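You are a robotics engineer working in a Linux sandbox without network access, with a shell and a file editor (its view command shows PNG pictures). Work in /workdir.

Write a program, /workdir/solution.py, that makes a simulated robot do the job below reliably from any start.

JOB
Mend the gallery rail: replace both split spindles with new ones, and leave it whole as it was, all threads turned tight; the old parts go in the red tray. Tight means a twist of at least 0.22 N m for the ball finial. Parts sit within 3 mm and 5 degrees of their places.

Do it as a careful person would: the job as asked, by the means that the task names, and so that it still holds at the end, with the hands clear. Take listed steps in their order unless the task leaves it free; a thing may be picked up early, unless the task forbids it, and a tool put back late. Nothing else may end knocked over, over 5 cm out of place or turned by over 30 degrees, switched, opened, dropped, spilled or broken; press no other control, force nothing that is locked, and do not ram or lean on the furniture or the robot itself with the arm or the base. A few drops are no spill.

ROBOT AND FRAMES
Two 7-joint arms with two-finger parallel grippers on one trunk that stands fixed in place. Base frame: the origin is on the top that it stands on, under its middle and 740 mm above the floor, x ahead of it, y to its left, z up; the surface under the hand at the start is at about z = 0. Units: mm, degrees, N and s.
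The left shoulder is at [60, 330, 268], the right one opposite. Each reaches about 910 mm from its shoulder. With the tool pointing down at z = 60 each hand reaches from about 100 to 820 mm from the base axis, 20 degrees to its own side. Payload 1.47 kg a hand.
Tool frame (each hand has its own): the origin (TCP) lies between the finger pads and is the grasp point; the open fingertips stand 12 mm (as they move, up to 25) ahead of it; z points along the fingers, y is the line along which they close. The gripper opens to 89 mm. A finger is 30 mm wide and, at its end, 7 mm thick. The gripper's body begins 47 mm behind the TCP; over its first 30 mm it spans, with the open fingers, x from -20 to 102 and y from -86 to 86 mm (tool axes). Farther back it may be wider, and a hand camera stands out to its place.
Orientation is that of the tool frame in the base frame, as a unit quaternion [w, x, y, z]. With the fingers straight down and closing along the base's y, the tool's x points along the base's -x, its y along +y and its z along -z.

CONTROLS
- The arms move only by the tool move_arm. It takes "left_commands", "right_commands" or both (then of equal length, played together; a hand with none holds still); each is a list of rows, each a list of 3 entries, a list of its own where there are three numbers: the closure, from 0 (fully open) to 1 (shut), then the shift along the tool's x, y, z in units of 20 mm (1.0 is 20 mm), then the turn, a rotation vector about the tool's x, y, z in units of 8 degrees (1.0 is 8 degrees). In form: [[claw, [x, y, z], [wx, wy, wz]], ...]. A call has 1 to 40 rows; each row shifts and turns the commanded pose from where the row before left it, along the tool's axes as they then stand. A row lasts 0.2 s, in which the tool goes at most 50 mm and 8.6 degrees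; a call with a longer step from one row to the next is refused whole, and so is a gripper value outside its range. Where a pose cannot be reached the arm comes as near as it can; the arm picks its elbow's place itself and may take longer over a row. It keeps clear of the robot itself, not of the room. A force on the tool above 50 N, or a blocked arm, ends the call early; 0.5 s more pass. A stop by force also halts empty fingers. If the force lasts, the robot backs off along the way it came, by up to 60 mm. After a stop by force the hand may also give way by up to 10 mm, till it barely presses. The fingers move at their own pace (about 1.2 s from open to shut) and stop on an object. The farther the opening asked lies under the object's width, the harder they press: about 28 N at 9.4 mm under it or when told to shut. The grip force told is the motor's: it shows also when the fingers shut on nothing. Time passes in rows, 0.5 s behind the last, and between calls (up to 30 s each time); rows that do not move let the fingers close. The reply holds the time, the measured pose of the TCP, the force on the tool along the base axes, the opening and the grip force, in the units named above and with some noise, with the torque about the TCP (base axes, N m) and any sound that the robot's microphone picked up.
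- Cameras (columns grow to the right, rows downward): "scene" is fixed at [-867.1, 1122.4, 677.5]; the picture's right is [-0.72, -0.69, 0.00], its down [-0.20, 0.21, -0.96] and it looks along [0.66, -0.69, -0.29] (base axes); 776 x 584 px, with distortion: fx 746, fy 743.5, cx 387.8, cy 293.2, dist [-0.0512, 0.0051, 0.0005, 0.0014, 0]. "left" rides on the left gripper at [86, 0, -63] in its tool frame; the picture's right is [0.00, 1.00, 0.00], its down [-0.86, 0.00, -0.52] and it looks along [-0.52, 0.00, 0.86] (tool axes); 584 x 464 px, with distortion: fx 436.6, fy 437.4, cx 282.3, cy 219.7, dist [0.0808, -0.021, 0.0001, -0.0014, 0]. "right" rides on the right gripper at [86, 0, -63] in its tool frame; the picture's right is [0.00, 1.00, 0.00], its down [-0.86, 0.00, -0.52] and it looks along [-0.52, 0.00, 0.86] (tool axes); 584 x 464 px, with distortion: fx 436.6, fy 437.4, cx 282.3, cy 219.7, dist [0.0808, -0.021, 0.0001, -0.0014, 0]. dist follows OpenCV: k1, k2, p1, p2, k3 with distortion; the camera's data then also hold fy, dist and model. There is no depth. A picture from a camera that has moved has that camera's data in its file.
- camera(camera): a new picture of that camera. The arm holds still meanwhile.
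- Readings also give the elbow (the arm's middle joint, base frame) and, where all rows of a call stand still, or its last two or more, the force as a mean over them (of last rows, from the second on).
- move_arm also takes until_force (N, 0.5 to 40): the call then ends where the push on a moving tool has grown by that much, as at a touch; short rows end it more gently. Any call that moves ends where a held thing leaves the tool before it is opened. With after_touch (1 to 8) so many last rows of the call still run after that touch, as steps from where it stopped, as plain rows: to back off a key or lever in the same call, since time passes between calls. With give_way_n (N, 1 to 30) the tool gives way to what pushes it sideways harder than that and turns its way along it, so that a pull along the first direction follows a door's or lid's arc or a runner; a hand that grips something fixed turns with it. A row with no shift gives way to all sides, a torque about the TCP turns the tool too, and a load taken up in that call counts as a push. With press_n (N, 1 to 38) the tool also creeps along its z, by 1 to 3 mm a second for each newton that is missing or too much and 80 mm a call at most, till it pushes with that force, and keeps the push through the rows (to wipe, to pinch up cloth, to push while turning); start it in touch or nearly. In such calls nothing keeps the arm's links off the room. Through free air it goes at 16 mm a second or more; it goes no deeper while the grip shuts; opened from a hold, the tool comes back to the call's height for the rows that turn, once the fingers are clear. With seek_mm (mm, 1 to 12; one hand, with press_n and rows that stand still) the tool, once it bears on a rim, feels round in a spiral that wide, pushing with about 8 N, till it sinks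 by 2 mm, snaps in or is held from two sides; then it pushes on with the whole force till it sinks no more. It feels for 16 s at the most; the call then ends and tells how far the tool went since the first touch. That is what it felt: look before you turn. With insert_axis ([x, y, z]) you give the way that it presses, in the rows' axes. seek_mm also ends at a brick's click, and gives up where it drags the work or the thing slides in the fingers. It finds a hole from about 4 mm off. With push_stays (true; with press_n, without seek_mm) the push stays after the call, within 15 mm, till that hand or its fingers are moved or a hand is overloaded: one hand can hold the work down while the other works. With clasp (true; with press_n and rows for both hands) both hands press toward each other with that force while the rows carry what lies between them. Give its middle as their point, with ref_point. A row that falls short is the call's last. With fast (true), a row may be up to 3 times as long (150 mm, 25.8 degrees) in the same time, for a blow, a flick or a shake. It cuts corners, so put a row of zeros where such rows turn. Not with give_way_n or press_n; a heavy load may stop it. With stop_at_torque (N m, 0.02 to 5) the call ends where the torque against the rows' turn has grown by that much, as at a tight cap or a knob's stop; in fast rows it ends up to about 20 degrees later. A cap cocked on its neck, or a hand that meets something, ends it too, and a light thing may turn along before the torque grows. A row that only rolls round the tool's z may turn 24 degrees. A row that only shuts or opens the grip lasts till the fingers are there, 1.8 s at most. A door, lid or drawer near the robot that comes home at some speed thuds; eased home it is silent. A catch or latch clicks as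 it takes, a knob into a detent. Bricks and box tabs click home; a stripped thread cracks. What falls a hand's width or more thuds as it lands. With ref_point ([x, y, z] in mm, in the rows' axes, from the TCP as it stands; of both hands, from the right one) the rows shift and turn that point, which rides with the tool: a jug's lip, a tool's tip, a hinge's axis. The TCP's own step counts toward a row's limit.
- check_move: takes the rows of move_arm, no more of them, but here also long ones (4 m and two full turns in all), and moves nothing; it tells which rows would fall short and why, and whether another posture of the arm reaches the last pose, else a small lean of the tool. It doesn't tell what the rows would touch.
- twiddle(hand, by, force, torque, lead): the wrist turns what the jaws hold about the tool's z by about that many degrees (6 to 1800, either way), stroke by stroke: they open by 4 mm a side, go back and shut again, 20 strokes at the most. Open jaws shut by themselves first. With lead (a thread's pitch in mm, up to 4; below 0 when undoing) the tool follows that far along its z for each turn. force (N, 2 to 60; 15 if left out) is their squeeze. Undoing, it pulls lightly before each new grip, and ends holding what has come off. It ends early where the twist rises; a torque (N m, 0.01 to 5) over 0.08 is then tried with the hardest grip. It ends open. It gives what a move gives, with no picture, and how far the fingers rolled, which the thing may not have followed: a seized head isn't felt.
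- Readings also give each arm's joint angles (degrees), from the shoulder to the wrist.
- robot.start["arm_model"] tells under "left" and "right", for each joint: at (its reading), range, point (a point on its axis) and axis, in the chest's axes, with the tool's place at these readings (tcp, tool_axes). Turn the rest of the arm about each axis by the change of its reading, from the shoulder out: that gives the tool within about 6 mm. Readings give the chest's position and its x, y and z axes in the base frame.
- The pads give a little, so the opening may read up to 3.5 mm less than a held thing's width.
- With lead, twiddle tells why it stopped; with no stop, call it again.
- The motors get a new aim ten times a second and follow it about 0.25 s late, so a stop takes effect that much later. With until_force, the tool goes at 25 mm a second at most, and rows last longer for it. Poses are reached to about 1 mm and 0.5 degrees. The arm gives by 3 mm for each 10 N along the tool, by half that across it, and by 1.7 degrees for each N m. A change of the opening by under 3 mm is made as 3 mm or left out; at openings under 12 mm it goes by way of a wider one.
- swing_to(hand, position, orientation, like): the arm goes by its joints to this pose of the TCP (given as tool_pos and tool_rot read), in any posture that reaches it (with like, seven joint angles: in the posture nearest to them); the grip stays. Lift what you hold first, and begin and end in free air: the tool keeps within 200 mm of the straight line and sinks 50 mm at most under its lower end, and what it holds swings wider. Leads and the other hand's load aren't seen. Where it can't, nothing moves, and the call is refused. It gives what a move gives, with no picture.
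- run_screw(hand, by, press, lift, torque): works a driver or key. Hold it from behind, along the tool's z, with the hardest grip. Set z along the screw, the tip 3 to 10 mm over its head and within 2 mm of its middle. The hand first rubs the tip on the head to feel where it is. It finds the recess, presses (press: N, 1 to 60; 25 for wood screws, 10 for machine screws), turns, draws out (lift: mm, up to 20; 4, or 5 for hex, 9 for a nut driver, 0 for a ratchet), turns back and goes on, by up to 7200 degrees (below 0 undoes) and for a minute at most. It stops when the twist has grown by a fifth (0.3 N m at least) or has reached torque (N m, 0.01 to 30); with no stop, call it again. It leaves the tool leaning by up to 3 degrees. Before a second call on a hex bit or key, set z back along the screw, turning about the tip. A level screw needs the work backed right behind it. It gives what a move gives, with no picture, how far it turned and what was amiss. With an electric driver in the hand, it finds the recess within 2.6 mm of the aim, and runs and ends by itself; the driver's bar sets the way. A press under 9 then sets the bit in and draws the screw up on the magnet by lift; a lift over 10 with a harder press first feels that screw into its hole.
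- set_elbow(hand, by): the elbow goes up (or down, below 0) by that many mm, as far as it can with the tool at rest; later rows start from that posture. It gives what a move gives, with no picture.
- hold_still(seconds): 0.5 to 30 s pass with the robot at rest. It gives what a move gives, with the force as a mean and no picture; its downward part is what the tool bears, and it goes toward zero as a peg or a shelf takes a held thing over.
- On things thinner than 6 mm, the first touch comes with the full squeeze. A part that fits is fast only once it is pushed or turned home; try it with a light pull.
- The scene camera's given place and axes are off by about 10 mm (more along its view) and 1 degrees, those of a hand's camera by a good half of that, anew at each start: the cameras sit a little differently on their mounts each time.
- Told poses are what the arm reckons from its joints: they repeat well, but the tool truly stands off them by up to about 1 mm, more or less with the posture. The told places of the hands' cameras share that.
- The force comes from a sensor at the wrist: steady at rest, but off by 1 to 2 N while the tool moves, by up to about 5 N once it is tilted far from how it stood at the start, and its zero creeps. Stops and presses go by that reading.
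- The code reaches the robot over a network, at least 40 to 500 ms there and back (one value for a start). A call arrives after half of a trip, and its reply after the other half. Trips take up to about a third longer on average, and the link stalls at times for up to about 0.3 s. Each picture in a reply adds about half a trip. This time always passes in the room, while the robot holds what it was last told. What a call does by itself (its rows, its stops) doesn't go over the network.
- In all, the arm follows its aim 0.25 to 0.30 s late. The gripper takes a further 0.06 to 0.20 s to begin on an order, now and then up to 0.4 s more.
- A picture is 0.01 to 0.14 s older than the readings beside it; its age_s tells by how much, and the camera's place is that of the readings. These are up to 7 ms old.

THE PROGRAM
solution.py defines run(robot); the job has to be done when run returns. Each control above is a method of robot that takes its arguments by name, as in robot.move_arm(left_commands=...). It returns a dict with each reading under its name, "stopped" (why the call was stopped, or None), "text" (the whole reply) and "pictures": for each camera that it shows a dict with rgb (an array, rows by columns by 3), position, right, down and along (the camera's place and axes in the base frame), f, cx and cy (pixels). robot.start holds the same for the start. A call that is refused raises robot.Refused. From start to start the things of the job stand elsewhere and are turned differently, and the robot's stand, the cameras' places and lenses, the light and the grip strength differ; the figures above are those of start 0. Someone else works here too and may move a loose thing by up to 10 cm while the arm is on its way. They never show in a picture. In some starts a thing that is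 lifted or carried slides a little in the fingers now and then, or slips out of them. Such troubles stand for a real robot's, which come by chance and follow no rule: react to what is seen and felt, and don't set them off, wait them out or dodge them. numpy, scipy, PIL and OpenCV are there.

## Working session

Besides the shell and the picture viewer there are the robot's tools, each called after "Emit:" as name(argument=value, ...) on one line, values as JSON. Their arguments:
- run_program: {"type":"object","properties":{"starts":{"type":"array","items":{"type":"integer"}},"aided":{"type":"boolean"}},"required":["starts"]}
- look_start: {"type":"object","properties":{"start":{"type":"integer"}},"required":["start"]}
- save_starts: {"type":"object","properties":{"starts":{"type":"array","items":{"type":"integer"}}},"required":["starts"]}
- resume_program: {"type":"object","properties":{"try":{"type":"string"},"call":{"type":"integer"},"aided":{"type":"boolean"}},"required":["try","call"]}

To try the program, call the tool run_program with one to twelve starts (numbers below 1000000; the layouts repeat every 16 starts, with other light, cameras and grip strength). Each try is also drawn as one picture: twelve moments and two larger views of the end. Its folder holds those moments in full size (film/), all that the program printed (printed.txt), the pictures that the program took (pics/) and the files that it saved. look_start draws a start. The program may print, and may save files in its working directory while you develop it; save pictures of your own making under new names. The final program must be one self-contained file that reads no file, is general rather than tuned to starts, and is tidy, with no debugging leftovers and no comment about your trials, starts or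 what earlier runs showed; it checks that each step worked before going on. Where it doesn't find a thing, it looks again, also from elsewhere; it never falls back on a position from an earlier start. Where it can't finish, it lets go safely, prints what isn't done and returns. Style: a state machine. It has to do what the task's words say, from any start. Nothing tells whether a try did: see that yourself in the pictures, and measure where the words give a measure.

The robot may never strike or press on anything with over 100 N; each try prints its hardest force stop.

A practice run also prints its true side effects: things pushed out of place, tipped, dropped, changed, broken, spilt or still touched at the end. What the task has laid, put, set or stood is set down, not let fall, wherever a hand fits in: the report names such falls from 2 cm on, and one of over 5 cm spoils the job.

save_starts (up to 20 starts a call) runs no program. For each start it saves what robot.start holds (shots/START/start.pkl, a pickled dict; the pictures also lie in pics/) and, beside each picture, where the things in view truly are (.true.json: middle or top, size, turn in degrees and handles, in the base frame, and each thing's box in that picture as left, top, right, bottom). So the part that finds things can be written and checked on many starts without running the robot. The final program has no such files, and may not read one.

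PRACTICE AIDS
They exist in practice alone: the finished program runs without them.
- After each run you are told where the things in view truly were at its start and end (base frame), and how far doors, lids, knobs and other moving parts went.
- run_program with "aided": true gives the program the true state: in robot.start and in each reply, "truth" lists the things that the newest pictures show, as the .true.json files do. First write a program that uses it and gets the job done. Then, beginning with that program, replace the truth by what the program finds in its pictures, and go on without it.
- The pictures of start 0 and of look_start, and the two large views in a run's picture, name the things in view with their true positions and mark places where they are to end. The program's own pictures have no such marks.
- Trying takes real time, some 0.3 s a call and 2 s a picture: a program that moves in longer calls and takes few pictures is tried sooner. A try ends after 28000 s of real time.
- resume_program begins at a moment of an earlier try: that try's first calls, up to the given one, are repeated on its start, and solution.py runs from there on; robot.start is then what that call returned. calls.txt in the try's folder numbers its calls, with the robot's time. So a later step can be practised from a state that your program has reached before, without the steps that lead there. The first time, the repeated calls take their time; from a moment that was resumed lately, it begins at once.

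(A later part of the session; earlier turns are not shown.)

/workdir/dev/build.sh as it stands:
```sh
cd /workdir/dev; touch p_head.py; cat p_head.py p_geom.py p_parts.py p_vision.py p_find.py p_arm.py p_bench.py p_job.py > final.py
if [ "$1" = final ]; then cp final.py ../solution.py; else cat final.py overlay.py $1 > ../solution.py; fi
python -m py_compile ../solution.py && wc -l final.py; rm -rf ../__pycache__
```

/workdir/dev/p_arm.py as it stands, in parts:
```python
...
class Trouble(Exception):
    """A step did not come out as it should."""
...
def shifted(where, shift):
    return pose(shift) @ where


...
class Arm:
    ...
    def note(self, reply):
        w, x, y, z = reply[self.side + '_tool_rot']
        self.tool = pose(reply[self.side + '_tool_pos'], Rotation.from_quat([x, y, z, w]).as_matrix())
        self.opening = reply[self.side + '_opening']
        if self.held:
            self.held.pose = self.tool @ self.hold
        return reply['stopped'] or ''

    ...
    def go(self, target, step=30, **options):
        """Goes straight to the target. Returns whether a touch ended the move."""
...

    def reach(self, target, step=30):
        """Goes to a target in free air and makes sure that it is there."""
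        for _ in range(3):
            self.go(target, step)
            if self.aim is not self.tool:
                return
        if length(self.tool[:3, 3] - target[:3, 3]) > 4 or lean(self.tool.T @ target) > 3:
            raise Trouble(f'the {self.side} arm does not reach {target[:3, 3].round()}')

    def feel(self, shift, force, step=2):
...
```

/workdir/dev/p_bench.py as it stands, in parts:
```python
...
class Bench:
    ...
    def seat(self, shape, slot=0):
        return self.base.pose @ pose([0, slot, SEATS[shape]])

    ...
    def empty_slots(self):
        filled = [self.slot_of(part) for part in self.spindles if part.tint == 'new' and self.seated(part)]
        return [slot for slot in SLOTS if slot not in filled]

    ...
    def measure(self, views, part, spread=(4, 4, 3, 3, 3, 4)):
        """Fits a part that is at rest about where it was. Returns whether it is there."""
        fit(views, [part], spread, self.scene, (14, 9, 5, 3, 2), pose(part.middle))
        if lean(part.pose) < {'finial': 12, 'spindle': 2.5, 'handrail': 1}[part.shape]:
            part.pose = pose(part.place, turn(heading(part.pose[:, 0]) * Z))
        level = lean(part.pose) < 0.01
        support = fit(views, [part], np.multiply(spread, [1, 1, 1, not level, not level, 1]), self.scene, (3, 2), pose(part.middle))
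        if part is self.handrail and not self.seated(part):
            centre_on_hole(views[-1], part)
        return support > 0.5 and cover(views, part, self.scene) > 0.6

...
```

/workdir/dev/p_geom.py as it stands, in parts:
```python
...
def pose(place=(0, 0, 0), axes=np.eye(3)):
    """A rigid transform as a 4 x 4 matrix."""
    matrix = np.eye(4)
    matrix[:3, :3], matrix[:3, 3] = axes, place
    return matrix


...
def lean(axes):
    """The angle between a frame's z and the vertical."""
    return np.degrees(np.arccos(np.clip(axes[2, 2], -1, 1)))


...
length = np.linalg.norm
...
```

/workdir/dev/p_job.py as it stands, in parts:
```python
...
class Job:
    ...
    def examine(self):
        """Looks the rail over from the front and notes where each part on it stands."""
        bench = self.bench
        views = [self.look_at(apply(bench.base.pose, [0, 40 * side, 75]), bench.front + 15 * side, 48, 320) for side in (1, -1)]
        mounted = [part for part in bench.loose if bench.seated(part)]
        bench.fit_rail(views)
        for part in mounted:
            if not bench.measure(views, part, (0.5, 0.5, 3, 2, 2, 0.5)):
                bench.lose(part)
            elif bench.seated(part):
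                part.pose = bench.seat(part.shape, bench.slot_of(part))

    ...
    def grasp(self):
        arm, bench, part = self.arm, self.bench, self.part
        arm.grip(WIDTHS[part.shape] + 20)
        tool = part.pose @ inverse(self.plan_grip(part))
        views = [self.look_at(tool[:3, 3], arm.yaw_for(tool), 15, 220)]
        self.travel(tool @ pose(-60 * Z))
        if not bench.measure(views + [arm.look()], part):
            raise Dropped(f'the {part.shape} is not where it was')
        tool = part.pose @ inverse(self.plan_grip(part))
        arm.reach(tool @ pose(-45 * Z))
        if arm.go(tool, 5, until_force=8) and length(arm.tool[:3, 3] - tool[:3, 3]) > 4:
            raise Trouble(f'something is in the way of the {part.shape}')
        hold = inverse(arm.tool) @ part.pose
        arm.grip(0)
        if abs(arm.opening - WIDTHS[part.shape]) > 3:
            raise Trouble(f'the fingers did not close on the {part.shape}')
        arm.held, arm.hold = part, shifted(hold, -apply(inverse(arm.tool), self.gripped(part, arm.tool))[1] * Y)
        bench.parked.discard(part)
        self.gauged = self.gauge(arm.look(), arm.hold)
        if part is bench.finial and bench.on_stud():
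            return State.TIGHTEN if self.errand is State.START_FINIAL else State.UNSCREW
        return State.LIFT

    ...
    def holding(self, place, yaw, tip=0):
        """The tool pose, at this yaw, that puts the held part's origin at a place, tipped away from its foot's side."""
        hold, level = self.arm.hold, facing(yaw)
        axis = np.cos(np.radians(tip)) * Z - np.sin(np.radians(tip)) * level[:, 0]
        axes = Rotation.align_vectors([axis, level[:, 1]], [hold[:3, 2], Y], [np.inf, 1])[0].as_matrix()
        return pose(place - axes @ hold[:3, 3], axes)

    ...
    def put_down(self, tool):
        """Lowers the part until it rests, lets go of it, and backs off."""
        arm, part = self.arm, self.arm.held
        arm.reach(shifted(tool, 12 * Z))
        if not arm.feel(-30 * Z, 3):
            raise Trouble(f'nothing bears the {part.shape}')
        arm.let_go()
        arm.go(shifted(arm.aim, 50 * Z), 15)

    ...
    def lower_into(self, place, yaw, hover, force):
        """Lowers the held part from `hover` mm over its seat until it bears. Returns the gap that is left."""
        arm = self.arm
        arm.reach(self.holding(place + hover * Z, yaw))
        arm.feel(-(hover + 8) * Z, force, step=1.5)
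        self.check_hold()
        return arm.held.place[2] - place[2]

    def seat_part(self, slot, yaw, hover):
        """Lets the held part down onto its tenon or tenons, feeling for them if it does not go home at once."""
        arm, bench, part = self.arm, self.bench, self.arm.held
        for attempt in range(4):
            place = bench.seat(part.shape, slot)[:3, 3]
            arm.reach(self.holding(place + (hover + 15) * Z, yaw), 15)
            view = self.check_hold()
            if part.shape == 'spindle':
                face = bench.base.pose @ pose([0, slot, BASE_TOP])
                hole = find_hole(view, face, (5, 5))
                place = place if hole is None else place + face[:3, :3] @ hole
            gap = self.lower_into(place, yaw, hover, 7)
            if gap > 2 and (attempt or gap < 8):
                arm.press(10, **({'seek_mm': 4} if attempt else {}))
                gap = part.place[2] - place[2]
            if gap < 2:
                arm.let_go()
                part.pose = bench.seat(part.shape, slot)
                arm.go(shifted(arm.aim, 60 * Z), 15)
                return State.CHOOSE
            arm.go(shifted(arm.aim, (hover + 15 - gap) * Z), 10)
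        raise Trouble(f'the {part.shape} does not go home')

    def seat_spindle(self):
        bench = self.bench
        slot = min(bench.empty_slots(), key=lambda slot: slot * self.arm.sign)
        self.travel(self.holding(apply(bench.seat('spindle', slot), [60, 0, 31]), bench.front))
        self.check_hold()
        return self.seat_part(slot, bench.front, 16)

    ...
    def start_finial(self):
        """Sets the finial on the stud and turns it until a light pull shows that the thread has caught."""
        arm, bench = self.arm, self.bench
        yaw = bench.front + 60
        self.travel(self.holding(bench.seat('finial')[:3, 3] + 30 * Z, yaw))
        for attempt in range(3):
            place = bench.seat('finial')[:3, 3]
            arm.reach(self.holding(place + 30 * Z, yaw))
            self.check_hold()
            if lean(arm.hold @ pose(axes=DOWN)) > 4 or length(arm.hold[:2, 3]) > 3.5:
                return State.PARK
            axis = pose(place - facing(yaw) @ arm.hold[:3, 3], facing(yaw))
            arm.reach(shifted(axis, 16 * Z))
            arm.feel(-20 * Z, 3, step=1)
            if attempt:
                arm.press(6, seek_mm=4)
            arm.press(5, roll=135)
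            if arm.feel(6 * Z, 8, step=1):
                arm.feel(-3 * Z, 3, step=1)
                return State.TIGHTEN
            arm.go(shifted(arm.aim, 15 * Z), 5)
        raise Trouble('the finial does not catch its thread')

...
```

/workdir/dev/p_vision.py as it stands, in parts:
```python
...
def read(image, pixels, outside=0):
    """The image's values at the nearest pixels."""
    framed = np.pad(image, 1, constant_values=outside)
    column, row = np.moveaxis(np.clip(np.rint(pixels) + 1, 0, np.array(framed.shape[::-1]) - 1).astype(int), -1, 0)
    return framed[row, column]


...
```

View /workdir/view/m.png

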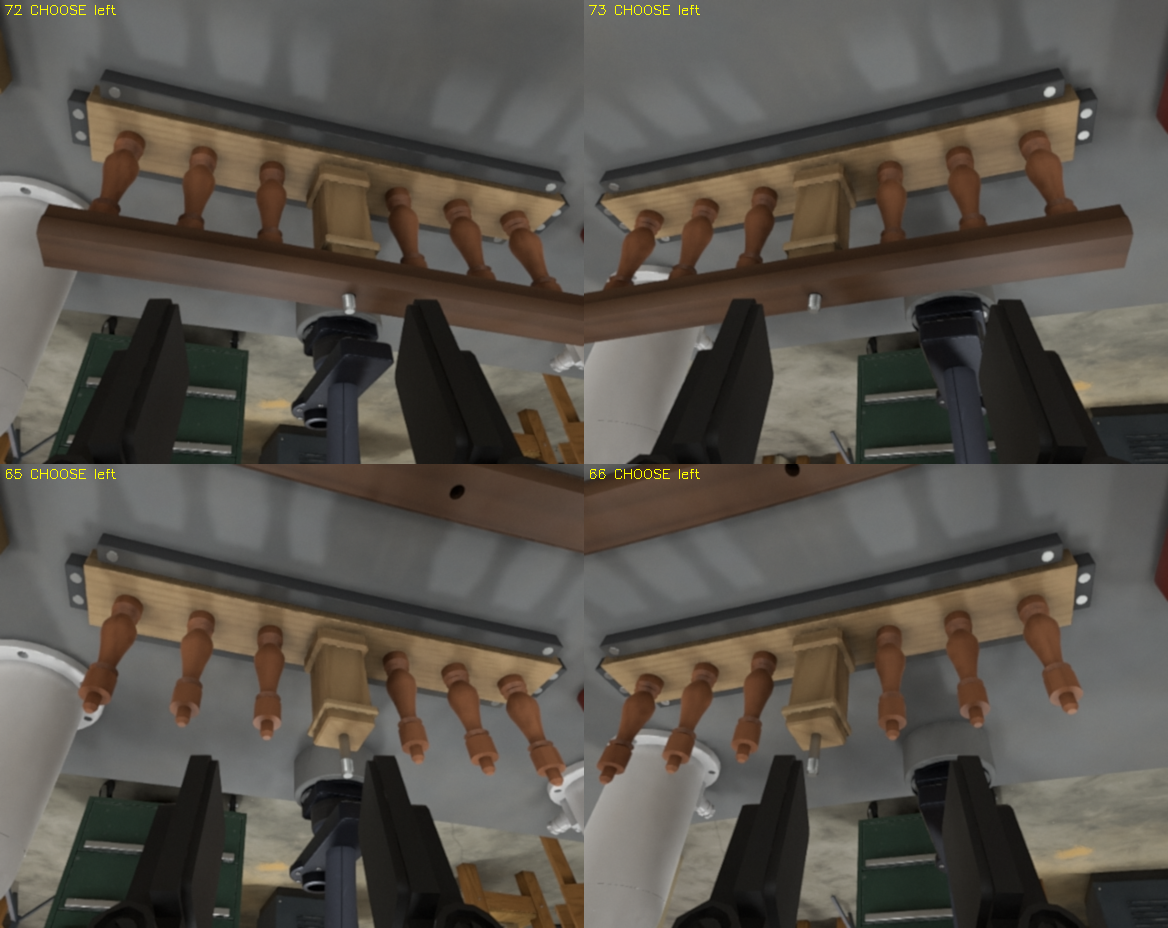

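```bash
cd /workdir; tail -c +30000 runs/012_start2/log.txt | grep -v "look\|gauge\|TRUE" | cut -c1-150 | head -120
```

```text
pitch -0 F [-0.4  0.1  0.7] o 38.9 q4,7 159.0 -25.0  
[604] STATE LIFT ('handrail', 'dark') State.PARK
[606]    move l [204.8  73.8 180.2] yaw -90 pitch -0 F [-0.5  0.4 -1.6] o 38.9 q4,7 155.0 -25.0 {'until_force': 15} 
[606] STATE PARK ('handrail', 'dark') State.PARK
[608]    move l [205.5  74.  187.1] yaw -90 pitch -0 F [-0.2  0.2 -1.7] o 38.9 q4,7 154.0 -26.0  
[609]    move l [335.4  74.9 186.3] yaw -90 pitch 0 F [-0.5  0.8 -1.8] o 38.9 q4,7 140.0 -42.0  
[611]    move l [335.2  75.4  54.8] yaw -90 pitch 0 F [-0.4  0.8 -1.4] o 38.9 q4,7 148.0 -48.0  
[611]  hold [ 0.3 -0.2 25.1] angle -0.2 handrail/dark mid=[335.3  75.1  39.7] lean=0.2 ERR=[ 0.3 -0.9  0.7] t0
[612]    move l [335.3  75.2  37.2] yaw -90 pitch 0 F [ 0.   0.3 -2. ] o 38.9 q4,7 149.0 -50.0  
[614]    move l [335.5  75.5  26.2] yaw -90 pitch 0 F [-0.3  0.7 -1.7] o 38.9 q4,7 149.0 -51.0 {'until_force': 3} stopped in row 8 (left hand): the fo
[616]    move l [335.5  75.4  26.2] yaw -90 pitch 0 F [-0.3  0.4 -0.1] o 58.5 q4,7 149.0 -51.0  
[617]    move l [335.5  74.9  76.4] yaw -90 pitch -0 F [-0.2  0.2 -0.4] o 58.5 q4,7 148.0 -46.0  
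[617]  measure True handrail/dark mid=[335.2  75.3  10.1] lean=0.0 ERR=[0.2 0.3 0.1] t0 cover 1.00
[617] STATE CHOOSE ('handrail', 'dark') State.PARK
[621]    move l [336.8 149.7 252.9] yaw 15 pitch 17 F [ 0.4  0.2 -0.3] o 58.5 q4,7 130.0 43.0  
[624]    move l [337.4  -1.3 253.4] yaw -15 pitch 17 F [ 0.2  0.8 -0.1] o 58.5 q4,7 107.0 28.0  
[624]  rail 0.95 [204.2  74.8   0.    0.    0.    0.1] mount [-1.4 -2.6 -4.1 -0.2 -0.6 -0.1]
[624] STATE GRASP ('spindle', 'new') State.SEAT_SPINDLE
[626]    move l [337.3  -1.2 253. ] yaw -15 pitch 17 F [0.4 0.7 0.1] o 38.4 q4,7 107.0 28.0  
[628]    move l [200.8  24.9 229. ] yaw -40 pitch -16 F [-1.2  0.7  0. ] o 38.4 q4,7 155.0 33.0  
[630]    move l [222.3   5.7 170.9] yaw -40 pitch 20 F [0.1 0.4 0.3] o 38.4 q4,7 127.0 16.0  
[631]    move l [223.1   6.9 158.9] yaw -40 pitch 20 F [0.3 1.  0. ] o 38.4 q4,7 128.0 16.0  
[631]  measure True spindle/new mid=[204.6  20.1  66.3] lean=0.0 ERR=[ 0.6  0.1 -0.7] t0 cover 0.99
[633]    move l [219.9  19.8 141.6] yaw 0 pitch 20 F [ 0.3  0.7 -0.1] o 38.4 q4,7 139.0 44.0  
[636]    move l [203.9  20.1  99.9] yaw 0 pitch 20 F [ 0.7  0.6 -0.1] o 38.4 q4,7 144.0 42.0 {'until_force': 8} 
[637]    move l [204.2  20.3  99.7] yaw 0 pitch 20 F [0.6 0.7 0.2] o 17.9 q4,7 144.0 43.0  
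[637] STATE LIFT ('spindle', 'new') State.SEAT_SPINDLE
[639]    move l [204.5  20.2 126. ] yaw 0 pitch 20 F [0.6 0.7 0.1] o 17.9 q4,7 142.0 45.0 {'until_force': 15} 
[641]    move l [259.7  20.6 134.5] yaw 0 pitch 20 F [0.4 0.8 0. ] o 17.9 q4,7 135.0 40.0  
[641] STATE SEAT_SPINDLE ('spindle', 'new') State.SEAT_SPINDLE
[642]    move l [263.3 -90.  131.2] yaw 0 pitch 20 F [0.6 1.  0. ] o 17.9 q4,7 115.0 45.0  
[642]  hold [31.6  0.3 84.4] angle 20.0 spindle/new mid=[264.1 -89.9  97.7] lean=0.2 ERR=[ 0.1  1.1 -1.3] t0
[644]    move l [205.3 -90.7 133.1] yaw 0 pitch 19 F [3.1 0.7 1.6] o 18.5 q4,7 123.0 51.0  
[645]    move l [203.7 -90.6 132.2] yaw -0 pitch 20 F [2.8 0.7 5.2] o 17.9 q4,7 122.0 50.0  
[645]  hold [47.1 -0.1 75.9] angle 29.6 spindle/new mid=[212.4 -90.3 100.5] lean=9.3 ERR=[1.4 0.7 0.5] t11
[646]    move l [202.1 -94.5 126.7] yaw -0 pitch 30 F [ 0.5  0.1 24.2] o 17.9 q4,7 118.0 42.0  
[647]    move l [199.6 -94.4 124.3] yaw -0 pitch 31 F [-3.9 -1.1 40.3] o 18.8 q4,7 118.0 42.0  
[648]    move l [200.7 -87.  105. ] yaw 0 pitch 29 F [-1.6 -2.7 20.8] o 18.5 q4,7 120.0 42.0  
[648] TROUBLE Trouble('the left arm does not reach [201. -90. 115.]')
[648] STATE BACK_OFF ('spindle', 'new') State.SEAT_SPINDLE
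[651]    move l [199.3 -83.3 138.4] yaw 1 pitch 28 F [ 1.  -1.7 -2.7] o 18.8 q4,7 119.0 46.0 {'until_force': 15} 
[651] STATE PARK ('spindle', 'new') State.SEAT_SPINDLE
[652]    move l [199.7 -82.7 233.7] yaw 1 pitch 28 F [ 0.8  0.7 -3.1] o 18.5 q4,7 111.0 52.0  
[658]    move l [402.4 408.5 235.8] yaw -90 pitch -55 F [-1.2  1.  -0.4] o 18.8 q4,7 126.0 -76.0  
[659]    move l [403.4 408.9  55.9] yaw -90 pitch -55 F [-1.1  0.6 -0.4] o 18.8 q4,7 128.0 -88.0  
[659]  hold [47.1 -0.1 75.9] angle 29.6 spindle/new mid=[403.6 376.   56.3] lean=84.8 ERR=[-0.4 19.   2.3] t83
[661]    move l [403.7 408.4  38.8] yaw -90 pitch -56 F [-0.8  0.1  1.5] o 18.8 q4,7 127.0 -88.0  
[663]    move l [403.8 408.7  32.2] yaw -90 pitch -56 F [-1.1  0.8 -0.5] o 18.8 q4,7 127.0 -89.0 {'until_force': 3} stopped in row 5 (left hand): the 
[664]    move l [403.8 408.8  32.6] yaw -90 pitch -56 F [-1.1  0.8 -0.1] o 38.4 q4,7 127.0 -89.0  
[665]    move l [403.5 408.3  82.6] yaw -90 pitch -56 F [-1.2  0.9  0. ] o 38.4 q4,7 129.0 -86.0  
[665]  measure True spindle/new mid=[402.7 368.4  13.2] lean=89.5 ERR=[-0.3 -0.6  2.2] t92 cover 0.99
[665] STATE CHOOSE ('spindle', 'new') State.SEAT_SPINDLE
[667]    move l [403.5 408.1  92.3] yaw -90 pitch -56 F [-1.2  1.  -0.4] o 38.4 q4,7 129.0 -85.0  
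[672]    move l [336.3 149.4 252.9] yaw 15 pitch 17 F [ 0.3  0.8 -0.4] o 38.4 q4,7 130.0 51.0  
[674]    move l [335.8  -1.3 253.1] yaw -15 pitch 17 F [0.5 0.9 0.3] o 38.4 q4,7 107.0 27.0  
[674]  rail 0.52 [203.   76.5   0.    0.    0.   -0.4] mount [-1.4 -2.6 -4.1 -0.2 -0.6 -0.1]
[674]  measure True spindle/new mid=[204.5 130.2  72.3] lean=0.0 ERR=[-0.5 -0.8  0.3] t2 cover 0.90
[674]  measure True spindle/new mid=[204.5 185.1  69.7] lean=0.0 ERR=[-0.5 -0.9 -0.3] t2 cover 0.90
[674] STATE GRASP ('spindle', 'new') State.SEAT_SPINDLE
[676]    move l [335.6  -0.8 252.9] yaw -15 pitch 17 F [0.6 0.6 0.2] o 38.4 q4,7 107.0 27.0  
[679]    move l [199.9 137.3 232.2] yaw -61 pitch -16 F [-1.2  0.1  0.3] o 38.4 q4,7 166.0 14.0  
[681]    move l [214.7 112.3 188.3] yaw -61 pitch 20 F [0.  0.6 0.3] o 38.4 q4,7 142.0 8.0  
[682]    move l [214.3 112.9 162. ] yaw -60 pitch 20 F [0.3 0.9 0.7] o 38.4 q4,7 145.0 7.0  
[682]  measure True spindle/new mid=[204.8 130.6  71.3] lean=0.0 ERR=[-0.2 -0.4 -0.7] t2 cover 0.86
[686]    move l [214.7 142.3 146.9] yaw 50 pitch 20 F [0.1 0.7 0. ] o 38.4 q4,7 168.0 88.0  
[689]    move l [204.2 130.6 104.3] yaw 50 pitch 20 F [0.  0.5 0.1] o 38.4 q4,7 172.0 86.0 {'until_force': 8} 
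[690]    move l [204.3 130.5 104.4] yaw 50 pitch 20 F [-0.2  0.5 -0.2] o 17.9 q4,7 172.0 86.0  
[690] STATE LIFT ('spindle', 'new') State.SEAT_SPINDLE
[692]    move l [204.6 130.2 131.1] yaw 50 pitch 20 F [ 0.1  0.6 -0.3] o 17.9 q4,7 170.0 89.0 {'until_force': 15} 
[694]    move l [259.4 130.  138.1] yaw 50 pitch 20 F [ 0.   0.4 -0.4] o 17.9 q4,7 161.0 82.0  
[694] STATE SEAT_SPINDLE ('spindle', 'new') State.SEAT_SPINDLE
[695]    move l [259.  130.6 148.5] yaw 50 pitch 20 F [ 0.1  0.7 -0.2] o 17.9 q4,7 160.0 83.0  
[697]    move l [261.6 -89.2 147.9] yaw -0 pitch 20 F [ 0.8  0.9 -0.5] o 17.9 q4,7 114.0 42.0  
[698]    move l [262.1 -88.5 130.1] yaw -0 pitch 20 F [0.4 0.6 0.2] o 17.9 q4,7 115.0 40.0  
[698]  hold [31.4  0.7 83.9] angle 20.3 spindle/new mid=[262.4 -88.7  97.1] lean=0.0 ERR=[-0.6  0.3 -0.9] t2
[700]    move l [201.3 -88.2 131. ] yaw -0 pitch 20 F [ 0.9  0.8 -0.4] o 17.9 q4,7 122.0 47.0  
[700]  hold [31.4  0.7 83.9] angle 20.3 spindle/new mid=[201.6 -88.4  98. ] lean=0.0 ERR=[-0.4  0.6 -1. ] t2
[701]    move l [203.7 -91.1 124.5] yaw -0 pitch 20 F [ 0.2  3.6 18.7] o 17.9 q4,7 122.0 46.0  
[702]    move l [205.7 -90.6 121.3] yaw -0 pitch 19 F [ 2.8  2.9 27.3] o 17.9 q4,7 123.0 46.0  
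[703]    move l [201.9 -89.6 118.2] yaw -0 pitch 20 F [ 3.4  1.1 30. ] o 17.6 q4,7 123.0 46.0  
[704]    move l [201.9 -90.1 118.4] yaw -0 pitch 20 F [0.4 1.8 2.1] o 17.6 q4,7 123.0 46.0 {'until_force': 7} stopped in row 4 (left hand): the force 
[704]  hold [28.  -0.6 78.3] angle 20.1 spindle/new mid=[201.3 -90.   91.9] lean=0.8 ERR=[-0.7  0.  -1.1] t3
[704]  gap 25.3 aimed [201.9 -88.5  10. ]
[705]    move l [201.8 -89.9 123.4] yaw -0 pitch 20 F [ 0.5  0.7 -0.2] o 17.6 q4,7 123.0 46.0  
[706]    move l [202.5 -88.6 123.6] yaw -0 pitch 20 F [ 0.7  1.  -0.8] o 17.6 q4,7 123.0 46.0  
[706]  hold [28.  -0.6 78.3] angle 20.1 spindle/new mid=[201.9 -88.8  97.1] lean=0.2 ERR=[-1.1  0.2 -1.9] t3
[707]    move l [203.7 -89.4 117.8] yaw -0 pitch 20 F [-0.8  6.7 18.9] o 17.9 q4,7 123.0 45.0  
[708]    move l [206.4 -89.7 116.7] yaw 0 pitch 20 F [ 1.7  9.6 33.2] o 17.9 q4,7 124.0 46.0  
[709]    move l [208.3 -90.1 114.8] yaw -0 pitch 19 F [ 7.1 11.  43.1] o 18.8 q4,7 124.0 45.0  
[709] TROUBLE Trouble('the left arm does not reach [202. -88. 109.]')
[709] STATE BACK_OFF ('spindle', 'new') State.SEAT_SPINDLE
[712]    move l [198.1 -86.5 137.1] yaw -1 pitch 20 F [ 0.8  1.  -0.3] o 18.8 q4,7 124.0 47.0 {'until_force': 15} 
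[712] STATE PARK ('spindle', 'new') State.SEAT_SPINDLE
[712] TROUBLE Trouble('there is no free place for the spindle')
[712] STATE BACK_OFF ('spindle', 'new') State.SEAT_SPINDLE
[715]    move l [197.2 -86.6 182.3] yaw -1 pitch 20 F [ 0.4  1.1 -0.6] o 18.8 q4,7 121.0 51.0 {'until_force': 15} 
[715] STATE PARK ('spindle', 'new') State.SEAT_SPINDLE
[715] TROUBLE Trouble('there is no free place for the spindle')
[715] STATE BACK_OFF ('spindle', 'new') State.SEAT_SPINDLE
[718]    move l [196.8 -86.7 227.2] yaw -1 pitch 20 F [ 0.2  0.5 -0.5] o 18.8 q4,7 117.0 54.0 {'until_force': 15} 
[718] STATE PARK ('spindle', 'new') State.SEAT_SPINDLE
[718] TROUBLE Trouble('there is no free place for the spindle')
[718] STATE BACK_OFF ('spindle', 'new') State.SEAT_SPINDLE
[721]    move l [196.4 -86.9 272.4] yaw -1 pitch 20 F [ 0.3  0.3 -0.2] o 18.8 q4,7 111.0 57.0 {'until_force': 15} 
[721] STATE PARK ('spindle', 'new') State.SEAT_SPINDLE
[721] TROUBLE Trouble('there is no free place for the spindle')
[721] STATE BACK_OFF ('spindle', 'new') State.SEAT_SPINDLE
[724]    move l [195.9 -87.2 316.9] yaw -1 pitch 20 F [ 0.3  0.5 -0.2] o 18.8 q4,7 105.0 59.0 {'until_force': 15} 
[724] STATE PARK ('spindle', 'new') State.SEAT_SPINDLE
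[724] TROUBLE Trouble('there is no free place for the spindle')
[724] STATE BACK_OFF ('spindle', 'new') State.SEAT_SPINDLE
[726]    move l [195.6 -87.3 361.9] yaw -1 pitch 20 F [ 0.4  0.7 -0.1] o 18.8 q4,7 97.0 61.0 {'until_force': 15} 
[726] STATE PARK ('spindle', 'new') State.SEAT_SPINDLE
[726] TROUBLE Trouble('there is no free place for the spindle')
[726] STATE BACK_OFF ('spindle', 'new') State.SEAT_SPINDLE
[729]    move l [196.6 -87.7 406.5] yaw -1 pitch 20 F [ 0.4  0.8 -0.2] o 18.8 q4,7 88.0 62.0 {'until_force': 15} 
[729] STATE PARK ('spindle', 'new') State.SEAT_SPINDLE
[729] TROUBLE Trouble('there is no free place for the spindle')
[729] STATE BACK_OFF ('spindle', 'new') State.SEAT_SPINDLE
[732]    move l [196.7 -88.1 451.3] yaw -1 pitch 20 F [ 0.2  0.9 -0.4] o 18.8 q4,7 76.0 64.0 {'until_force': 15} 
```

```bash
cd /workdir; python - <<'EOF'
import re
def sub(f,a,b,n=1):
    s=open(f).read(); assert s.count(a)>=1,(f,a); assert n!=1 or s.count(a)==1,(f,a,s.count(a)); open(f,'w').write(s.replace(a,b))
A='dev/p_arm.py'; J='dev/p_job.py'; B='dev/p_bench.py'
sub(A,'''    def reach(self, target, step=30):
        """Goes to a target in free air and makes sure that it is there."""
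        for _ in range(3):
            self.go(target, step)
            if self.aim is not self.tool:
                return
        if length(self.tool[:3, 3] - target[:3, 3]) > 4 or lean(self.tool.T @ target) > 3:
            raise Trouble(f'the {self.side} arm does not reach {target[:3, 3].round()}')
''','''    def reach(self, target, step=30, **options):
        """Goes to a target in free air and makes sure that it is there."""
        for _ in range(3):
            if self.go(target, step, **options) or length(self.force) > 14:
                raise Trouble(f'the {self.side} hand has met something')
            if self.aim is not self.tool:
                return
        if length(self.tool[:3, 3] - target[:3, 3]) > 4 or lean(self.tool.T @ target) > 3:
            raise Trouble(f'the {self.side} arm does not reach {target[:3, 3].round()}')

    def ease(self, target):
        """The same close to things: slowly, and ready to stop at a touch."""
        self.reach(target, 5, until_force=8)
''')
sub(A,"        self.opening = reply[self.side + '_opening']\n","        self.opening, self.force = reply[self.side + '_opening'], reply[self.side + '_force']\n")
sub(J,'''            if not bench.measure(views, part, (0.5, 0.5, 3, 2, 2, 0.5)):''','''            if not bench.measure(views, part, (0, 0, 3, part is bench.handrail, 0, 0)):''')
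sub(J,"        arm.reach(tool @ pose(-45 * Z))\n","        arm.ease(tool @ pose(-45 * Z))\n")
sub(J,"        arm.reach(shifted(tool, 12 * Z))\n","        arm.ease(shifted(tool, 12 * Z))\n")
sub(J,"        arm.reach(self.holding(place + hover * Z, yaw))\n","        arm.ease(self.holding(place + hover * Z, yaw))\n")
sub(J,"            arm.reach(self.holding(place + (hover + 15) * Z, yaw), 15)\n","            arm.ease(self.holding(place + (hover + 15) * Z, yaw))\n")
sub(J,"            arm.reach(shifted(axis, 16 * Z))\n","            arm.ease(shifted(axis, 16 * Z))\n")
sub(J,"        slot = min(bench.empty_slots(), key=lambda slot: slot * self.arm.sign)\n","        slot = min(bench.empty_slots(), key=lambda slot: length(bench.seat('spindle', slot)[:3, 3] - self.part.place))\n")
sub(B,'''        if lean(part.pose) < {'finial': 12, 'spindle': 2.5, 'handrail': 1}[part.shape]:
''','''        if lean(part.pose) < {'finial': 12, 'spindle': 2.5, 'handrail': 10}[part.shape] and (part.shape != 'handrail' or abs(part.pose[2, 1]) < 0.02):
''')
EOF
sh dev/build.sh
```

```text
1227 final.py
```

Emit:
run_program(starts=[2,3,8,13,18,19], aided=true)

```text
start 2: the program ran to its end; ended at 772 s after 417 calls; force stops 11, the hardest at 76 N; side effects: gallery base was pushed out of place; picture: runs/013_start2/film.png
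truly, at the start (base frame, mm): turned spindle middle [205.0, 240.0, 67.0], turned -90.0 degrees; turned spindle middle [242.0, 403.0, 65.0], turned -90.0 degrees; turned spindle middle [205.0, 130.0, 67.0], turned -90.0 degrees; turned spindle middle [242.0, 347.0, 65.0], turned -90.0 degrees; turned spindle middle [205.0, -35.0, 67.0], turned -90.0 degrees; turned spindle middle [205.0, -90.0, 67.0], turned -90.0 degrees; handrail middle [205.0, 75.0, 122.0], turned -90.0 degrees; ball finial middle [205.0, 75.0, 157.0], turned -90.0 degrees; split spindle middle [205.0, 185.0, 67.0], turned -90.0 degrees; split spindle middle [205.0, 20.0, 67.0], turned -90.0 degrees; scrap tray top [275.0, -245.0, 4.0], turned -90.0 degrees; gallery rail base middle [205.0, 75.0, 72.0], turned -90.0 degrees; red tray middle [275.0, -245.0, 20.0], turned -90.0 degrees
truly, at the end (base frame, mm): turned spindle middle [312.0, 406.0, 88.0], turned -39.0 degrees; turned spindle middle [442.0, 230.0, 76.0], turned -68.0 degrees; turned spindle middle [377.0, 318.0, 82.0], turned -38.0 degrees; turned spindle middle [344.0, 362.0, 85.0], turned -8.0 degrees; turned spindle middle [475.0, 186.0, 73.0], turned -31.0 degrees; turned spindle middle [508.0, 142.0, 70.0], turned -66.0 degrees; handrail middle [415.0, 274.0, 134.0], turned -53.0 degrees; ball finial middle [418.0, 274.0, 176.0], turned -107.0 degrees; split spindle middle [281.0, -227.0, 15.0], turned 89.0 degrees; split spindle middle [263.0, -267.0, 15.0], turned 91.0 degrees; scrap tray top [275.0, -245.0, 4.0], turned -90.0 degrees; gallery rail base middle [410.0, 274.0, 84.0], turned -53.0 degrees; red tray middle [275.0, -245.0, 20.0], turned -90.0 degrees
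DISCARD: the split spindle is not where it was laid
START_FINIAL: the left hand has met something
PARK: the left arm was stopped: stopped in row 3 (left hand): the force on the tool passed its limit at 50 N (the readings are from after the stop); the commanded pose is now the measured one
PARK: the left arm was stopped: stopped in row 5 (left hand): the force on the tool passed its limit at 74 N (the readings are from after the stop); the commanded pose is now the measured one
PARK: the left arm was stopped: stopped in row 5 (left hand): the force on the tool passed its limit at 76 N (the readings are from after the stop); the commanded pose is now the measured one
PARK: the left arm was stopped: stopped in row 5 (left hand): the force on the tool passed its limit at 57 N (the readings are from after the stop); the commanded pose is now the measured one
PARK: the left arm was stopped: stopped in row 5 (left hand): the force on the tool passed its limit at 75 N (the readings are from after the stop); the commanded pose is now the measured one
PARK: the left arm was stopped: stopped in row 5 (left hand): the force on the tool passed its limit at 57 N (the readings are from after the stop); the commanded pose is now the measured one
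PARK: the left arm was stopped: stopped in row 5 (left hand): the force on the tool passed its limit at 70 N (the readings are from after the stop); the commanded pose is now the measured one
PARK: the left arm was stopped: stopped in row 5 (left hand): the force on the tool passed its limit at 68 N (the readings are from after the stop); the commanded pose is now the measured one
PARK: the left arm was stopped: stopped in row 5 (left hand): the force on the tool passed its limit at 57 N (the readings are from after the stop); the commanded pose is now the measured one
PARK: the left arm was stopped: stopped in row 5 (left hand): the force on the tool passed its limit at 70 N (the readings are from after the stop); the commanded pose is now the measured one
PARK: the left arm was stopped: stopped in row 5 (left hand): the force on the tool passed its limit at 71 N (the readings are from after the stop); the commanded pose is now the measured one
Not done: the finial is not on and tight

start 3: the program ran to its end; ended at 593 s after 278 calls; force stops 0; side effects: none; picture: runs/013_start3/film.png
truly, at the start (base frame, mm): turned spindle middle [205.0, 240.0, 67.0], turned -90.0 degrees; turned spindle middle [242.0, 403.0, 65.0], turned -90.0 degrees; turned spindle middle [205.0, 130.0, 67.0], turned -90.0 degrees; turned spindle middle [242.0, 347.0, 65.0], turned -90.0 degrees; turned spindle middle [205.0, -35.0, 67.0], turned -90.0 degrees; turned spindle middle [205.0, -90.0, 67.0], turned -90.0 degrees; handrail middle [205.0, 75.0, 122.0], turned -90.0 degrees; ball finial middle [205.0, 75.0, 157.0], turned -90.0 degrees; split spindle middle [205.0, 185.0, 67.0], turned -90.0 degrees; split spindle middle [205.0, 20.0, 67.0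], turned -90.0 degrees; scrap tray top [275.0, -245.0, 4.0], turned -90.0 degrees; rail leaflet middle [557.0, -134.0, 133.0], turned -89.0 degrees; gallery rail base middle [205.0, 75.0, 72.0], turned -90.0 degrees; red tray middle [275.0, -245.0, 20.0], turned -90.0 degrees
truly, at the end (base frame, mm): turned spindle middle [204.0, 240.0, 67.0], turned -90.0 degrees; turned spindle middle [242.0, 403.0, 65.0], turned -90.0 degrees; turned spindle middle [204.0, 130.0, 67.0], turned -90.0 degrees; turned spindle middle [204.0, -34.0, 67.0], turned -90.0 degrees; turned spindle middle [204.0, -90.0, 67.0], turned -90.0 degrees; handrail middle [303.0, 55.0, 10.0], turned -89.0 degrees; split spindle middle [204.0, 185.0, 67.0], turned -90.0 degrees; split spindle middle [204.0, 20.0, 67.0], turned -90.0 degrees; scrap tray top [275.0, -245.0, 4.0], turned -90.0 degrees; red tray middle [275.0, -245.0, 20.0], turned -90.0 degrees
PARK: the handrail slipped out of the left hand
GRASP: the left hand cannot get at the handrail
GRASP: the left hand cannot get at the handrail
GRASP: the left hand cannot get at the handrail
GRASP: the left hand cannot get at the handrail
GRASP: the left hand cannot get at the handrail
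GRASP: the left hand cannot get at the handrail
GRASP: the left hand cannot get at the handrail
GRASP: the left hand cannot get at the handrail
GRASP: the left hand cannot get at the handrail
GRASP: the left hand cannot get at the handrail
GRASP: the left hand cannot get at the handrail
GRASP: the left hand cannot get at the handrail
Not done: a split spindle is not in the tray; a sound spindle is missing from the rail; the handrail is not on; the finial is not on and tight

start 8: the program crashed; ended at 663 s after 306 calls; force stops 0; side effects: none; picture: runs/013_start8/film.png
truly, at the start (base frame, mm): turned spindle middle [205.0, 190.0, 67.0], turned -90.0 degrees; turned spindle middle [242.0, 353.0, 65.0], turned -90.0 degrees; turned spindle middle [205.0, 80.0, 67.0], turned -90.0 degrees; turned spindle middle [242.0, 297.0, 65.0], turned -90.0 degrees; turned spindle middle [205.0, -85.0, 67.0], turned -90.0 degrees; turned spindle middle [205.0, -140.0, 67.0], turned -90.0 degrees; handrail middle [205.0, 25.0, 122.0], turned -90.0 degrees; ball finial middle [205.0, 25.0, 157.0], turned -90.0 degrees; split spindle middle [205.0, 135.0, 67.0], turned -90.0 degrees; split spindle middle [205.0, -30.0, 67.0], turned -90.0 degrees; scrap tray top [275.0, -295.0, 4.0], turned -90.0 degrees; rail leaflet middle [528.0, -320.0, 133.0], turned -97.0 degrees; gallery rail base middle [205.0, 25.0, 72.0], turned -90.0 degrees; red tray middle [275.0, -295.0, 20.0], turned -90.0 degrees
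truly, at the end (base frame, mm): turned spindle middle [204.0, 190.0, 67.0], turned -90.0 degrees; turned spindle middle [205.0, -30.0, 67.0], turned -90.0 degrees; turned spindle middle [205.0, 80.0, 67.0], turned -90.0 degrees; turned spindle middle [204.0, 135.0, 67.0], turned -80.0 degrees; turned spindle middle [204.0, -85.0, 67.0], turned -90.0 degrees; turned spindle middle [204.0, -139.0, 67.0], turned -90.0 degrees; handrail middle [334.0, 25.0, 10.0], turned -90.0 degrees; ball finial middle [403.0, 224.0, 25.0], turned -91.0 degrees; split spindle middle [285.0, -274.0, 15.0], turned 89.0 degrees; split spindle middle [280.0, -312.0, 15.0], turned 86.0 degrees; scrap tray top [275.0, -295.0, 4.0], turned -90.0 degrees; gallery rail base middle [205.0, 25.0, 72.0], turned -90.0 degrees; rail leaflet middle [528.0, -320.0, 133.0], turned -97.0 degrees; red tray middle [275.0, -295.0, 20.0], turned -90.0 degrees; near roller conveyor number twenty-seven roller middle [810.0, -140.0, 12.0], turned to 0.0 degrees (shut 0.0, open 360.0)
truly, parts that move: near roller conveyor number twenty-seven roller turns from 0 (shut) to 360 (open) degrees: 0 at the start, 0 to 0 on the way, 0 at the end
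LIFT: the handrail slipped out of the left hand
Traceback (most recent call last):
  File "solution.py", line 1292, in run
    try: _run(_Spy(robot))
         ~~~~^^^^^^^^^^^^^
  File "solution.py", line 1220, in run
    state = getattr(job, state.name.lower())()
  File "solution.py", line 1285, in g
    try: return f(s)
                ~^^^
  File "solution.py", line 896, in search
    for found in self.find_near(patch.mean(axis=0), part.shape, part.tint):
                 ~~~~~~~~~~~~~~^^^^^^^^^^^^^^^^^^^^^^^^^^^^^^^^^^^^^^^^^^^
  File "solution.py", line 1270, in g
    r = f(s, *a, **k); after(s, r, *a); return r
  File "solution.py", line 782, in find_near
    views = [self.look_at(place, self.bench.front + yaw, slant, 320) for yaw, slant in ((60, 28), (0, 40), (-60, 28))]
             ~~~~~~~~~~~~^^^^^^^^^^^^^^^^^^^^^^^^^^^^^^^^^^^^^^^^^^^
  File "solution.py", line 764, in look_at
    self.travel(target)
    ~~~~~~~~~~~^^^^^^^^
  File "solution.py", line 756, in travel
    arm.reach(target)
    ~~~~~~~~~^^^^^^^^
  File "solution.py", line 523, in reach
    if self.go(target, step, **options) or length(self.force) > 14:
       ~~~~~~~^^^^^^^^^^^^^^^^^^^^^^^^^
  File "solution.py", line 511, in go
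    if self.send(rows[first:first + 40], **options):
       ~~~~~~~~~^^^^^^^^^^^^^^^^^^^^^^^^^^^^^^^^^^^
  File "solution.py", line 472, in send
    stop = self.note(self.robot.move_arm(**{self.side + '_commands': rows}, **options))
                     ~~~~~~~~~~~~~~~~~~~^^^^^^^^^^^^^^^^^^^^^^^^^^^^^^^^^^^^^^^^^^^^^^
  File "solution.py", line 1265, in call
    _truth(r); return r
    ~~~~~~^^^
  File "solution.py", line 1241, in _truth
    _SEEN.append((t['name'], t['centre'], t['tilt'])); out.append(f"{t['name'][:6]}{[int(v) for v in t['centre']]} y{int(t['yaw'])} t{t['tilt']}")
                                          ~^^^^^^^^
KeyError: 'tilt'

start 13: the program crashed; ended at 660 s after 319 calls; force stops 0; side effects: none; picture: runs/013_start13/film.png
truly, at the start (base frame, mm): turned spindle middle [205.0, 240.0, 67.0], turned -90.0 degrees; turned spindle middle [242.0, 403.0, 65.0], turned -90.0 degrees; turned spindle middle [205.0, 130.0, 67.0], turned -90.0 degrees; turned spindle middle [242.0, 347.0, 65.0], turned -90.0 degrees; turned spindle middle [205.0, -35.0, 67.0], turned -90.0 degrees; turned spindle middle [205.0, -90.0, 67.0], turned -90.0 degrees; handrail middle [205.0, 75.0, 122.0], turned -90.0 degrees; ball finial middle [205.0, 75.0, 157.0], turned -90.0 degrees; split spindle middle [205.0, 185.0, 67.0], turned -90.0 degrees; split spindle middle [205.0, 20.0, 67.0], turned -90.0 degrees; scrap tray top [275.0, -245.0, 4.0], turned -90.0 degrees; rail leaflet middle [578.0, -108.0, 133.0], turned -93.0 degrees; gallery rail base middle [205.0, 75.0, 72.0], turned -90.0 degrees; red tray middle [275.0, -245.0, 20.0], turned -90.0 degrees
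truly, at the end (base frame, mm): turned spindle middle [204.0, 240.0, 67.0], turned -90.0 degrees; turned spindle middle [337.0, 121.0, 29.0], turned -108.0 degrees; turned spindle middle [204.0, 130.0, 67.0], turned -90.0 degrees; turned spindle middle [204.0, 185.0, 67.0], turned -90.0 degrees; turned spindle middle [204.0, -35.0, 67.0], turned -90.0 degrees; turned spindle middle [204.0, -90.0, 67.0], turned -90.0 degrees; handrail middle [335.0, 76.0, 10.0], turned -89.0 degrees; ball finial middle [401.0, 275.0, 25.0], turned -92.0 degrees; split spindle middle [281.0, -226.0, 15.0], turned 86.0 degrees; split spindle middle [284.0, -276.0, 15.0], turned 89.0 degrees; scrap tray top [275.0, -244.0, 4.0], turned -90.0 degrees; gallery rail base middle [204.0, 75.0, 72.0], turned -90.0 degrees; rail leaflet middle [578.0, -108.0, 133.0], turned -93.0 degrees; red tray middle [275.0, -244.0, 20.0], turned -90.0 degrees; near roller conveyor number twenty-seven roller middle [810.0, -90.0, 12.0], turned to 0.0 degrees (shut 0.0, open 360.0)
truly, parts that move: near roller conveyor number twenty-seven roller turns from 0 (shut) to 360 (open) degrees: 0 at the start, 0 to 0 on the way, 0 at the end
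DISCARD: the split spindle is not where it was laid
SEAT_SPINDLE: the spindle slipped out of the left hand
Traceback (most recent call last):
  File "solution.py", line 1292, in run
    try: _run(_Spy(robot))
         ~~~~^^^^^^^^^^^^^
  File "solution.py", line 1220, in run
    state = getattr(job, state.name.lower())()
  File "solution.py", line 1285, in g
    try: return f(s)
                ~^^^
  File "solution.py", line 939, in grasp
    self.travel(tool @ pose(-60 * Z))
    ~~~~~~~~~~~^^^^^^^^^^^^^^^^^^^^^^
  File "solution.py", line 755, in travel
    arm.go(raised(target, cruise))
    ~~~~~~^^^^^^^^^^^^^^^^^^^^^^^^
  File "solution.py", line 511, in go
    if self.send(rows[first:first + 40], **options):
       ~~~~~~~~~^^^^^^^^^^^^^^^^^^^^^^^^^^^^^^^^^^^
  File "solution.py", line 472, in send
    stop = self.note(self.robot.move_arm(**{self.side + '_commands': rows}, **options))
                     ~~~~~~~~~~~~~~~~~~~^^^^^^^^^^^^^^^^^^^^^^^^^^^^^^^^^^^^^^^^^^^^^^
  File "solution.py", line 1265, in call
    _truth(r); return r
    ~~~~~~^^^
  File "solution.py", line 1241, in _truth
    _SEEN.append((t['name'], t['centre'], t['tilt'])); out.append(f"{t['name'][:6]}{[int(v) for v in t['centre']]} y{int(t['yaw'])} t{t['tilt']}")
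                                          ~^^^^^^^^
KeyError: 'tilt'

start 18: the program ran to its end; ended at 1362 s after 624 calls; force stops 11, the hardest at 71 N; side effects: gallery base was pushed out of place; picture: runs/013_start18/film.png
truly, at the start (base frame, mm): turned spindle middle [205.0, 240.0, 67.0], turned -90.0 degrees; turned spindle middle [242.0, 403.0, 65.0], turned -90.0 degrees; turned spindle middle [205.0, 130.0, 67.0], turned -90.0 degrees; turned spindle middle [242.0, 347.0, 65.0], turned -90.0 degrees; turned spindle middle [205.0, -35.0, 67.0], turned -90.0 degrees; turned spindle middle [205.0, -90.0, 67.0], turned -90.0 degrees; handrail middle [205.0, 75.0, 122.0], turned -90.0 degrees; ball finial middle [205.0, 75.0, 157.0], turned -90.0 degrees; split spindle middle [205.0, 185.0, 67.0], turned -90.0 degrees; split spindle middle [205.0, 20.0, 67.0], turned -90.0 degrees; scrap tray top [275.0, -245.0, 4.0], turned -90.0 degrees; gallery rail base middle [205.0, 75.0, 72.0], turned -90.0 degrees; red tray middle [275.0, -245.0, 20.0], turned -90.0 degrees; rail leaflet middle [602.0, -294.0, 133.0], turned -94.0 degrees
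truly, at the end (base frame, mm): turned spindle middle [333.0, 418.0, 86.0], turned -77.0 degrees; turned spindle middle [434.0, 222.0, 75.0], turned -78.0 degrees; turned spindle middle [383.0, 320.0, 81.0], turned -77.0 degrees; turned spindle middle [358.0, 369.0, 83.0], turned -76.0 degrees; turned spindle middle [459.0, 174.0, 73.0], turned -53.0 degrees; handrail middle [415.0, 271.0, 133.0], turned -62.0 degrees; ball finial middle [418.0, 271.0, 175.0], turned -36.0 degrees; split spindle middle [271.0, -229.0, 15.0], turned 89.0 degrees; split spindle middle [281.0, -269.0, 15.0], turned 90.0 degrees; scrap tray top [275.0, -246.0, 4.0], turned -90.0 degrees; gallery rail base middle [409.0, 271.0, 83.0], turned -63.0 degrees; red tray middle [275.0, -246.0, 20.0], turned -90.0 degrees
GRASP: the spindle is not where it was
START_FINIAL: the left hand has met something
PARK: the left arm was stopped: stopped in row 3 (left hand): the force on the tool passed its limit at 50 N (the readings are from after the stop); the commanded pose is now the measured one
PARK: the left arm was stopped: stopped in row 4 (left hand): the force on the tool passed its limit at 50 N (the readings are from after the stop); the commanded pose is now the measured one
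PARK: the left arm was stopped: stopped in row 5 (left hand): the force on the tool passed its limit at 55 N (the readings are from after the stop); the commanded pose is now the measured one
PARK: the left arm was stopped: stopped in row 5 (left hand): the force on the tool passed its limit at 55 N (the readings are from after the stop); the commanded pose is now the measured one
PARK: the left arm was stopped: stopped in row 5 (left hand): the force on the tool passed its limit at 55 N (the readings are from after the stop); the commanded pose is now the measured one
PARK: the left arm was stopped: stopped in row 5 (left hand): the force on the tool passed its limit at 65 N (the readings are from after the stop); the commanded pose is now the measured one
PARK: the left arm was stopped: stopped in row 5 (left hand): the force on the tool passed its limit at 54 N (the readings are from after the stop); the commanded pose is now the measured one
PARK: the left arm was stopped: stopped in row 4 (left hand): the force on the tool passed its limit at 50 N (the readings are from after the stop); the commanded pose is now the measured one
PARK: the left arm was stopped: stopped in row 5 (left hand): the force on the tool passed its limit at 56 N (the readings are from after the stop); the commanded pose is now the measured one
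PARK: the left arm was stopped: stopped in row 5 (left hand): the force on the tool passed its limit at 71 N (the readings are from after the stop); the commanded pose is now the measured one
PARK: the left arm was stopped: stopped in row 5 (left hand): the force on the tool passed its limit at 54 N (the readings are from after the stop); the commanded pose is now the measured one
Not done: the finial is not on and tight

start 19: the program ran to its end; ended at 676 s after 376 calls; force stops 12, the hardest at 72 N; side effects: gallery base was pushed out of place; picture: runs/013_start19/film.png
truly, at the start (base frame, mm): turned spindle middle [205.0, 240.0, 67.0], turned -90.0 degrees; turned spindle middle [242.0, 403.0, 65.0], turned -90.0 degrees; turned spindle middle [205.0, 130.0, 67.0], turned -90.0 degrees; turned spindle middle [242.0, 347.0, 65.0], turned -90.0 degrees; turned spindle middle [205.0, -35.0, 67.0], turned -90.0 degrees; turned spindle middle [205.0, -90.0, 67.0], turned -90.0 degrees; handrail middle [205.0, 75.0, 122.0], turned -90.0 degrees; ball finial middle [205.0, 75.0, 157.0], turned -90.0 degrees; split spindle middle [205.0, 185.0, 67.0], turned -90.0 degrees; split spindle middle [205.0, 20.0, 67.0], turned -90.0 degrees; scrap tray top [275.0, -245.0, 4.0], turned -90.0 degrees; rail leaflet middle [557.0, -134.0, 133.0], turned -89.0 degrees; gallery rail base middle [205.0, 75.0, 72.0], turned -90.0 degrees
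truly, at the end (base frame, mm): turned spindle middle [359.0, 432.0, 67.0], turned -91.0 degrees; turned spindle middle [413.0, 219.0, 67.0], turned -61.0 degrees; turned spindle middle [386.0, 326.0, 67.0], turned -90.0 degrees; turned spindle middle [372.0, 379.0, 67.0], turned -61.0 degrees; turned spindle middle [426.0, 166.0, 67.0], turned -61.0 degrees; handrail middle [399.0, 272.0, 122.0], turned -76.0 degrees; ball finial middle [400.0, 272.0, 164.0], turned -104.0 degrees; split spindle middle [278.0, -224.0, 15.0], turned 92.0 degrees; split spindle middle [281.0, -277.0, 15.0], turned 89.0 degrees; scrap tray top [275.0, -245.0, 4.0], turned -90.0 degrees; gallery rail base middle [400.0, 272.0, 72.0], turned -76.0 degrees; red tray middle [275.0, -245.0, 20.0], turned -90.0 degrees
START_FINIAL: the left hand has met something
PARK: the left arm was stopped: stopped in row 4 (left hand): the force on the tool passed its limit at 50 N (the readings are from after the stop); the commanded pose is now the measured one
PARK: the left arm was stopped: stopped in row 5 (left hand): the force on the tool passed its limit at 55 N (the readings are from after the stop); the commanded pose is now the measured one
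PARK: the left arm was stopped: stopped in row 5 (left hand): the force on the tool passed its limit at 56 N (the readings are from after the stop); the commanded pose is now the measured one
PARK: the left arm was stopped: stopped in row 5 (left hand): the force on the tool passed its limit at 55 N (the readings are from after the stop); the commanded pose is now the measured one
PARK: the left arm was stopped: stopped in row 5 (left hand): the force on the tool passed its limit at 57 N (the readings are from after the stop); the commanded pose is now the measured one
PARK: the left arm was stopped: stopped in row 4 (left hand): the force on the tool passed its limit at 72 N (the readings are from after the stop); the commanded pose is now the measured one
PARK: the left arm was stopped: stopped in row 5 (left hand): the force on the tool passed its limit at 55 N (the readings are from after the stop); the commanded pose is now the measured one
PARK: the left arm was stopped: stopped in row 4 (left hand): the force on the tool passed its limit at 50 N (the readings are from after the stop); the commanded pose is now the measured one
PARK: the left arm was stopped: stopped in row 5 (left hand): the force on the tool passed its limit at 71 N (the readings are from after the stop); the commanded pose is now the measured one
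PARK: the left arm was stopped: stopped in row 5 (left hand): the force on the tool passed its limit at 56 N (the readings are from after the stop); the commanded pose is now the measured one
PARK: the left arm was stopped: stopped in row 5 (left hand): the force on the tool passed its limit at 68 N (the readings are from after the stop); the commanded pose is now the measured one
PARK: the left arm was stopped: stopped in row 4 (left hand): the force on the tool passed its limit at 50 N (the readings are from after the stop); the commanded pose is now the measured one
Not done: the finial is not on and tight
```

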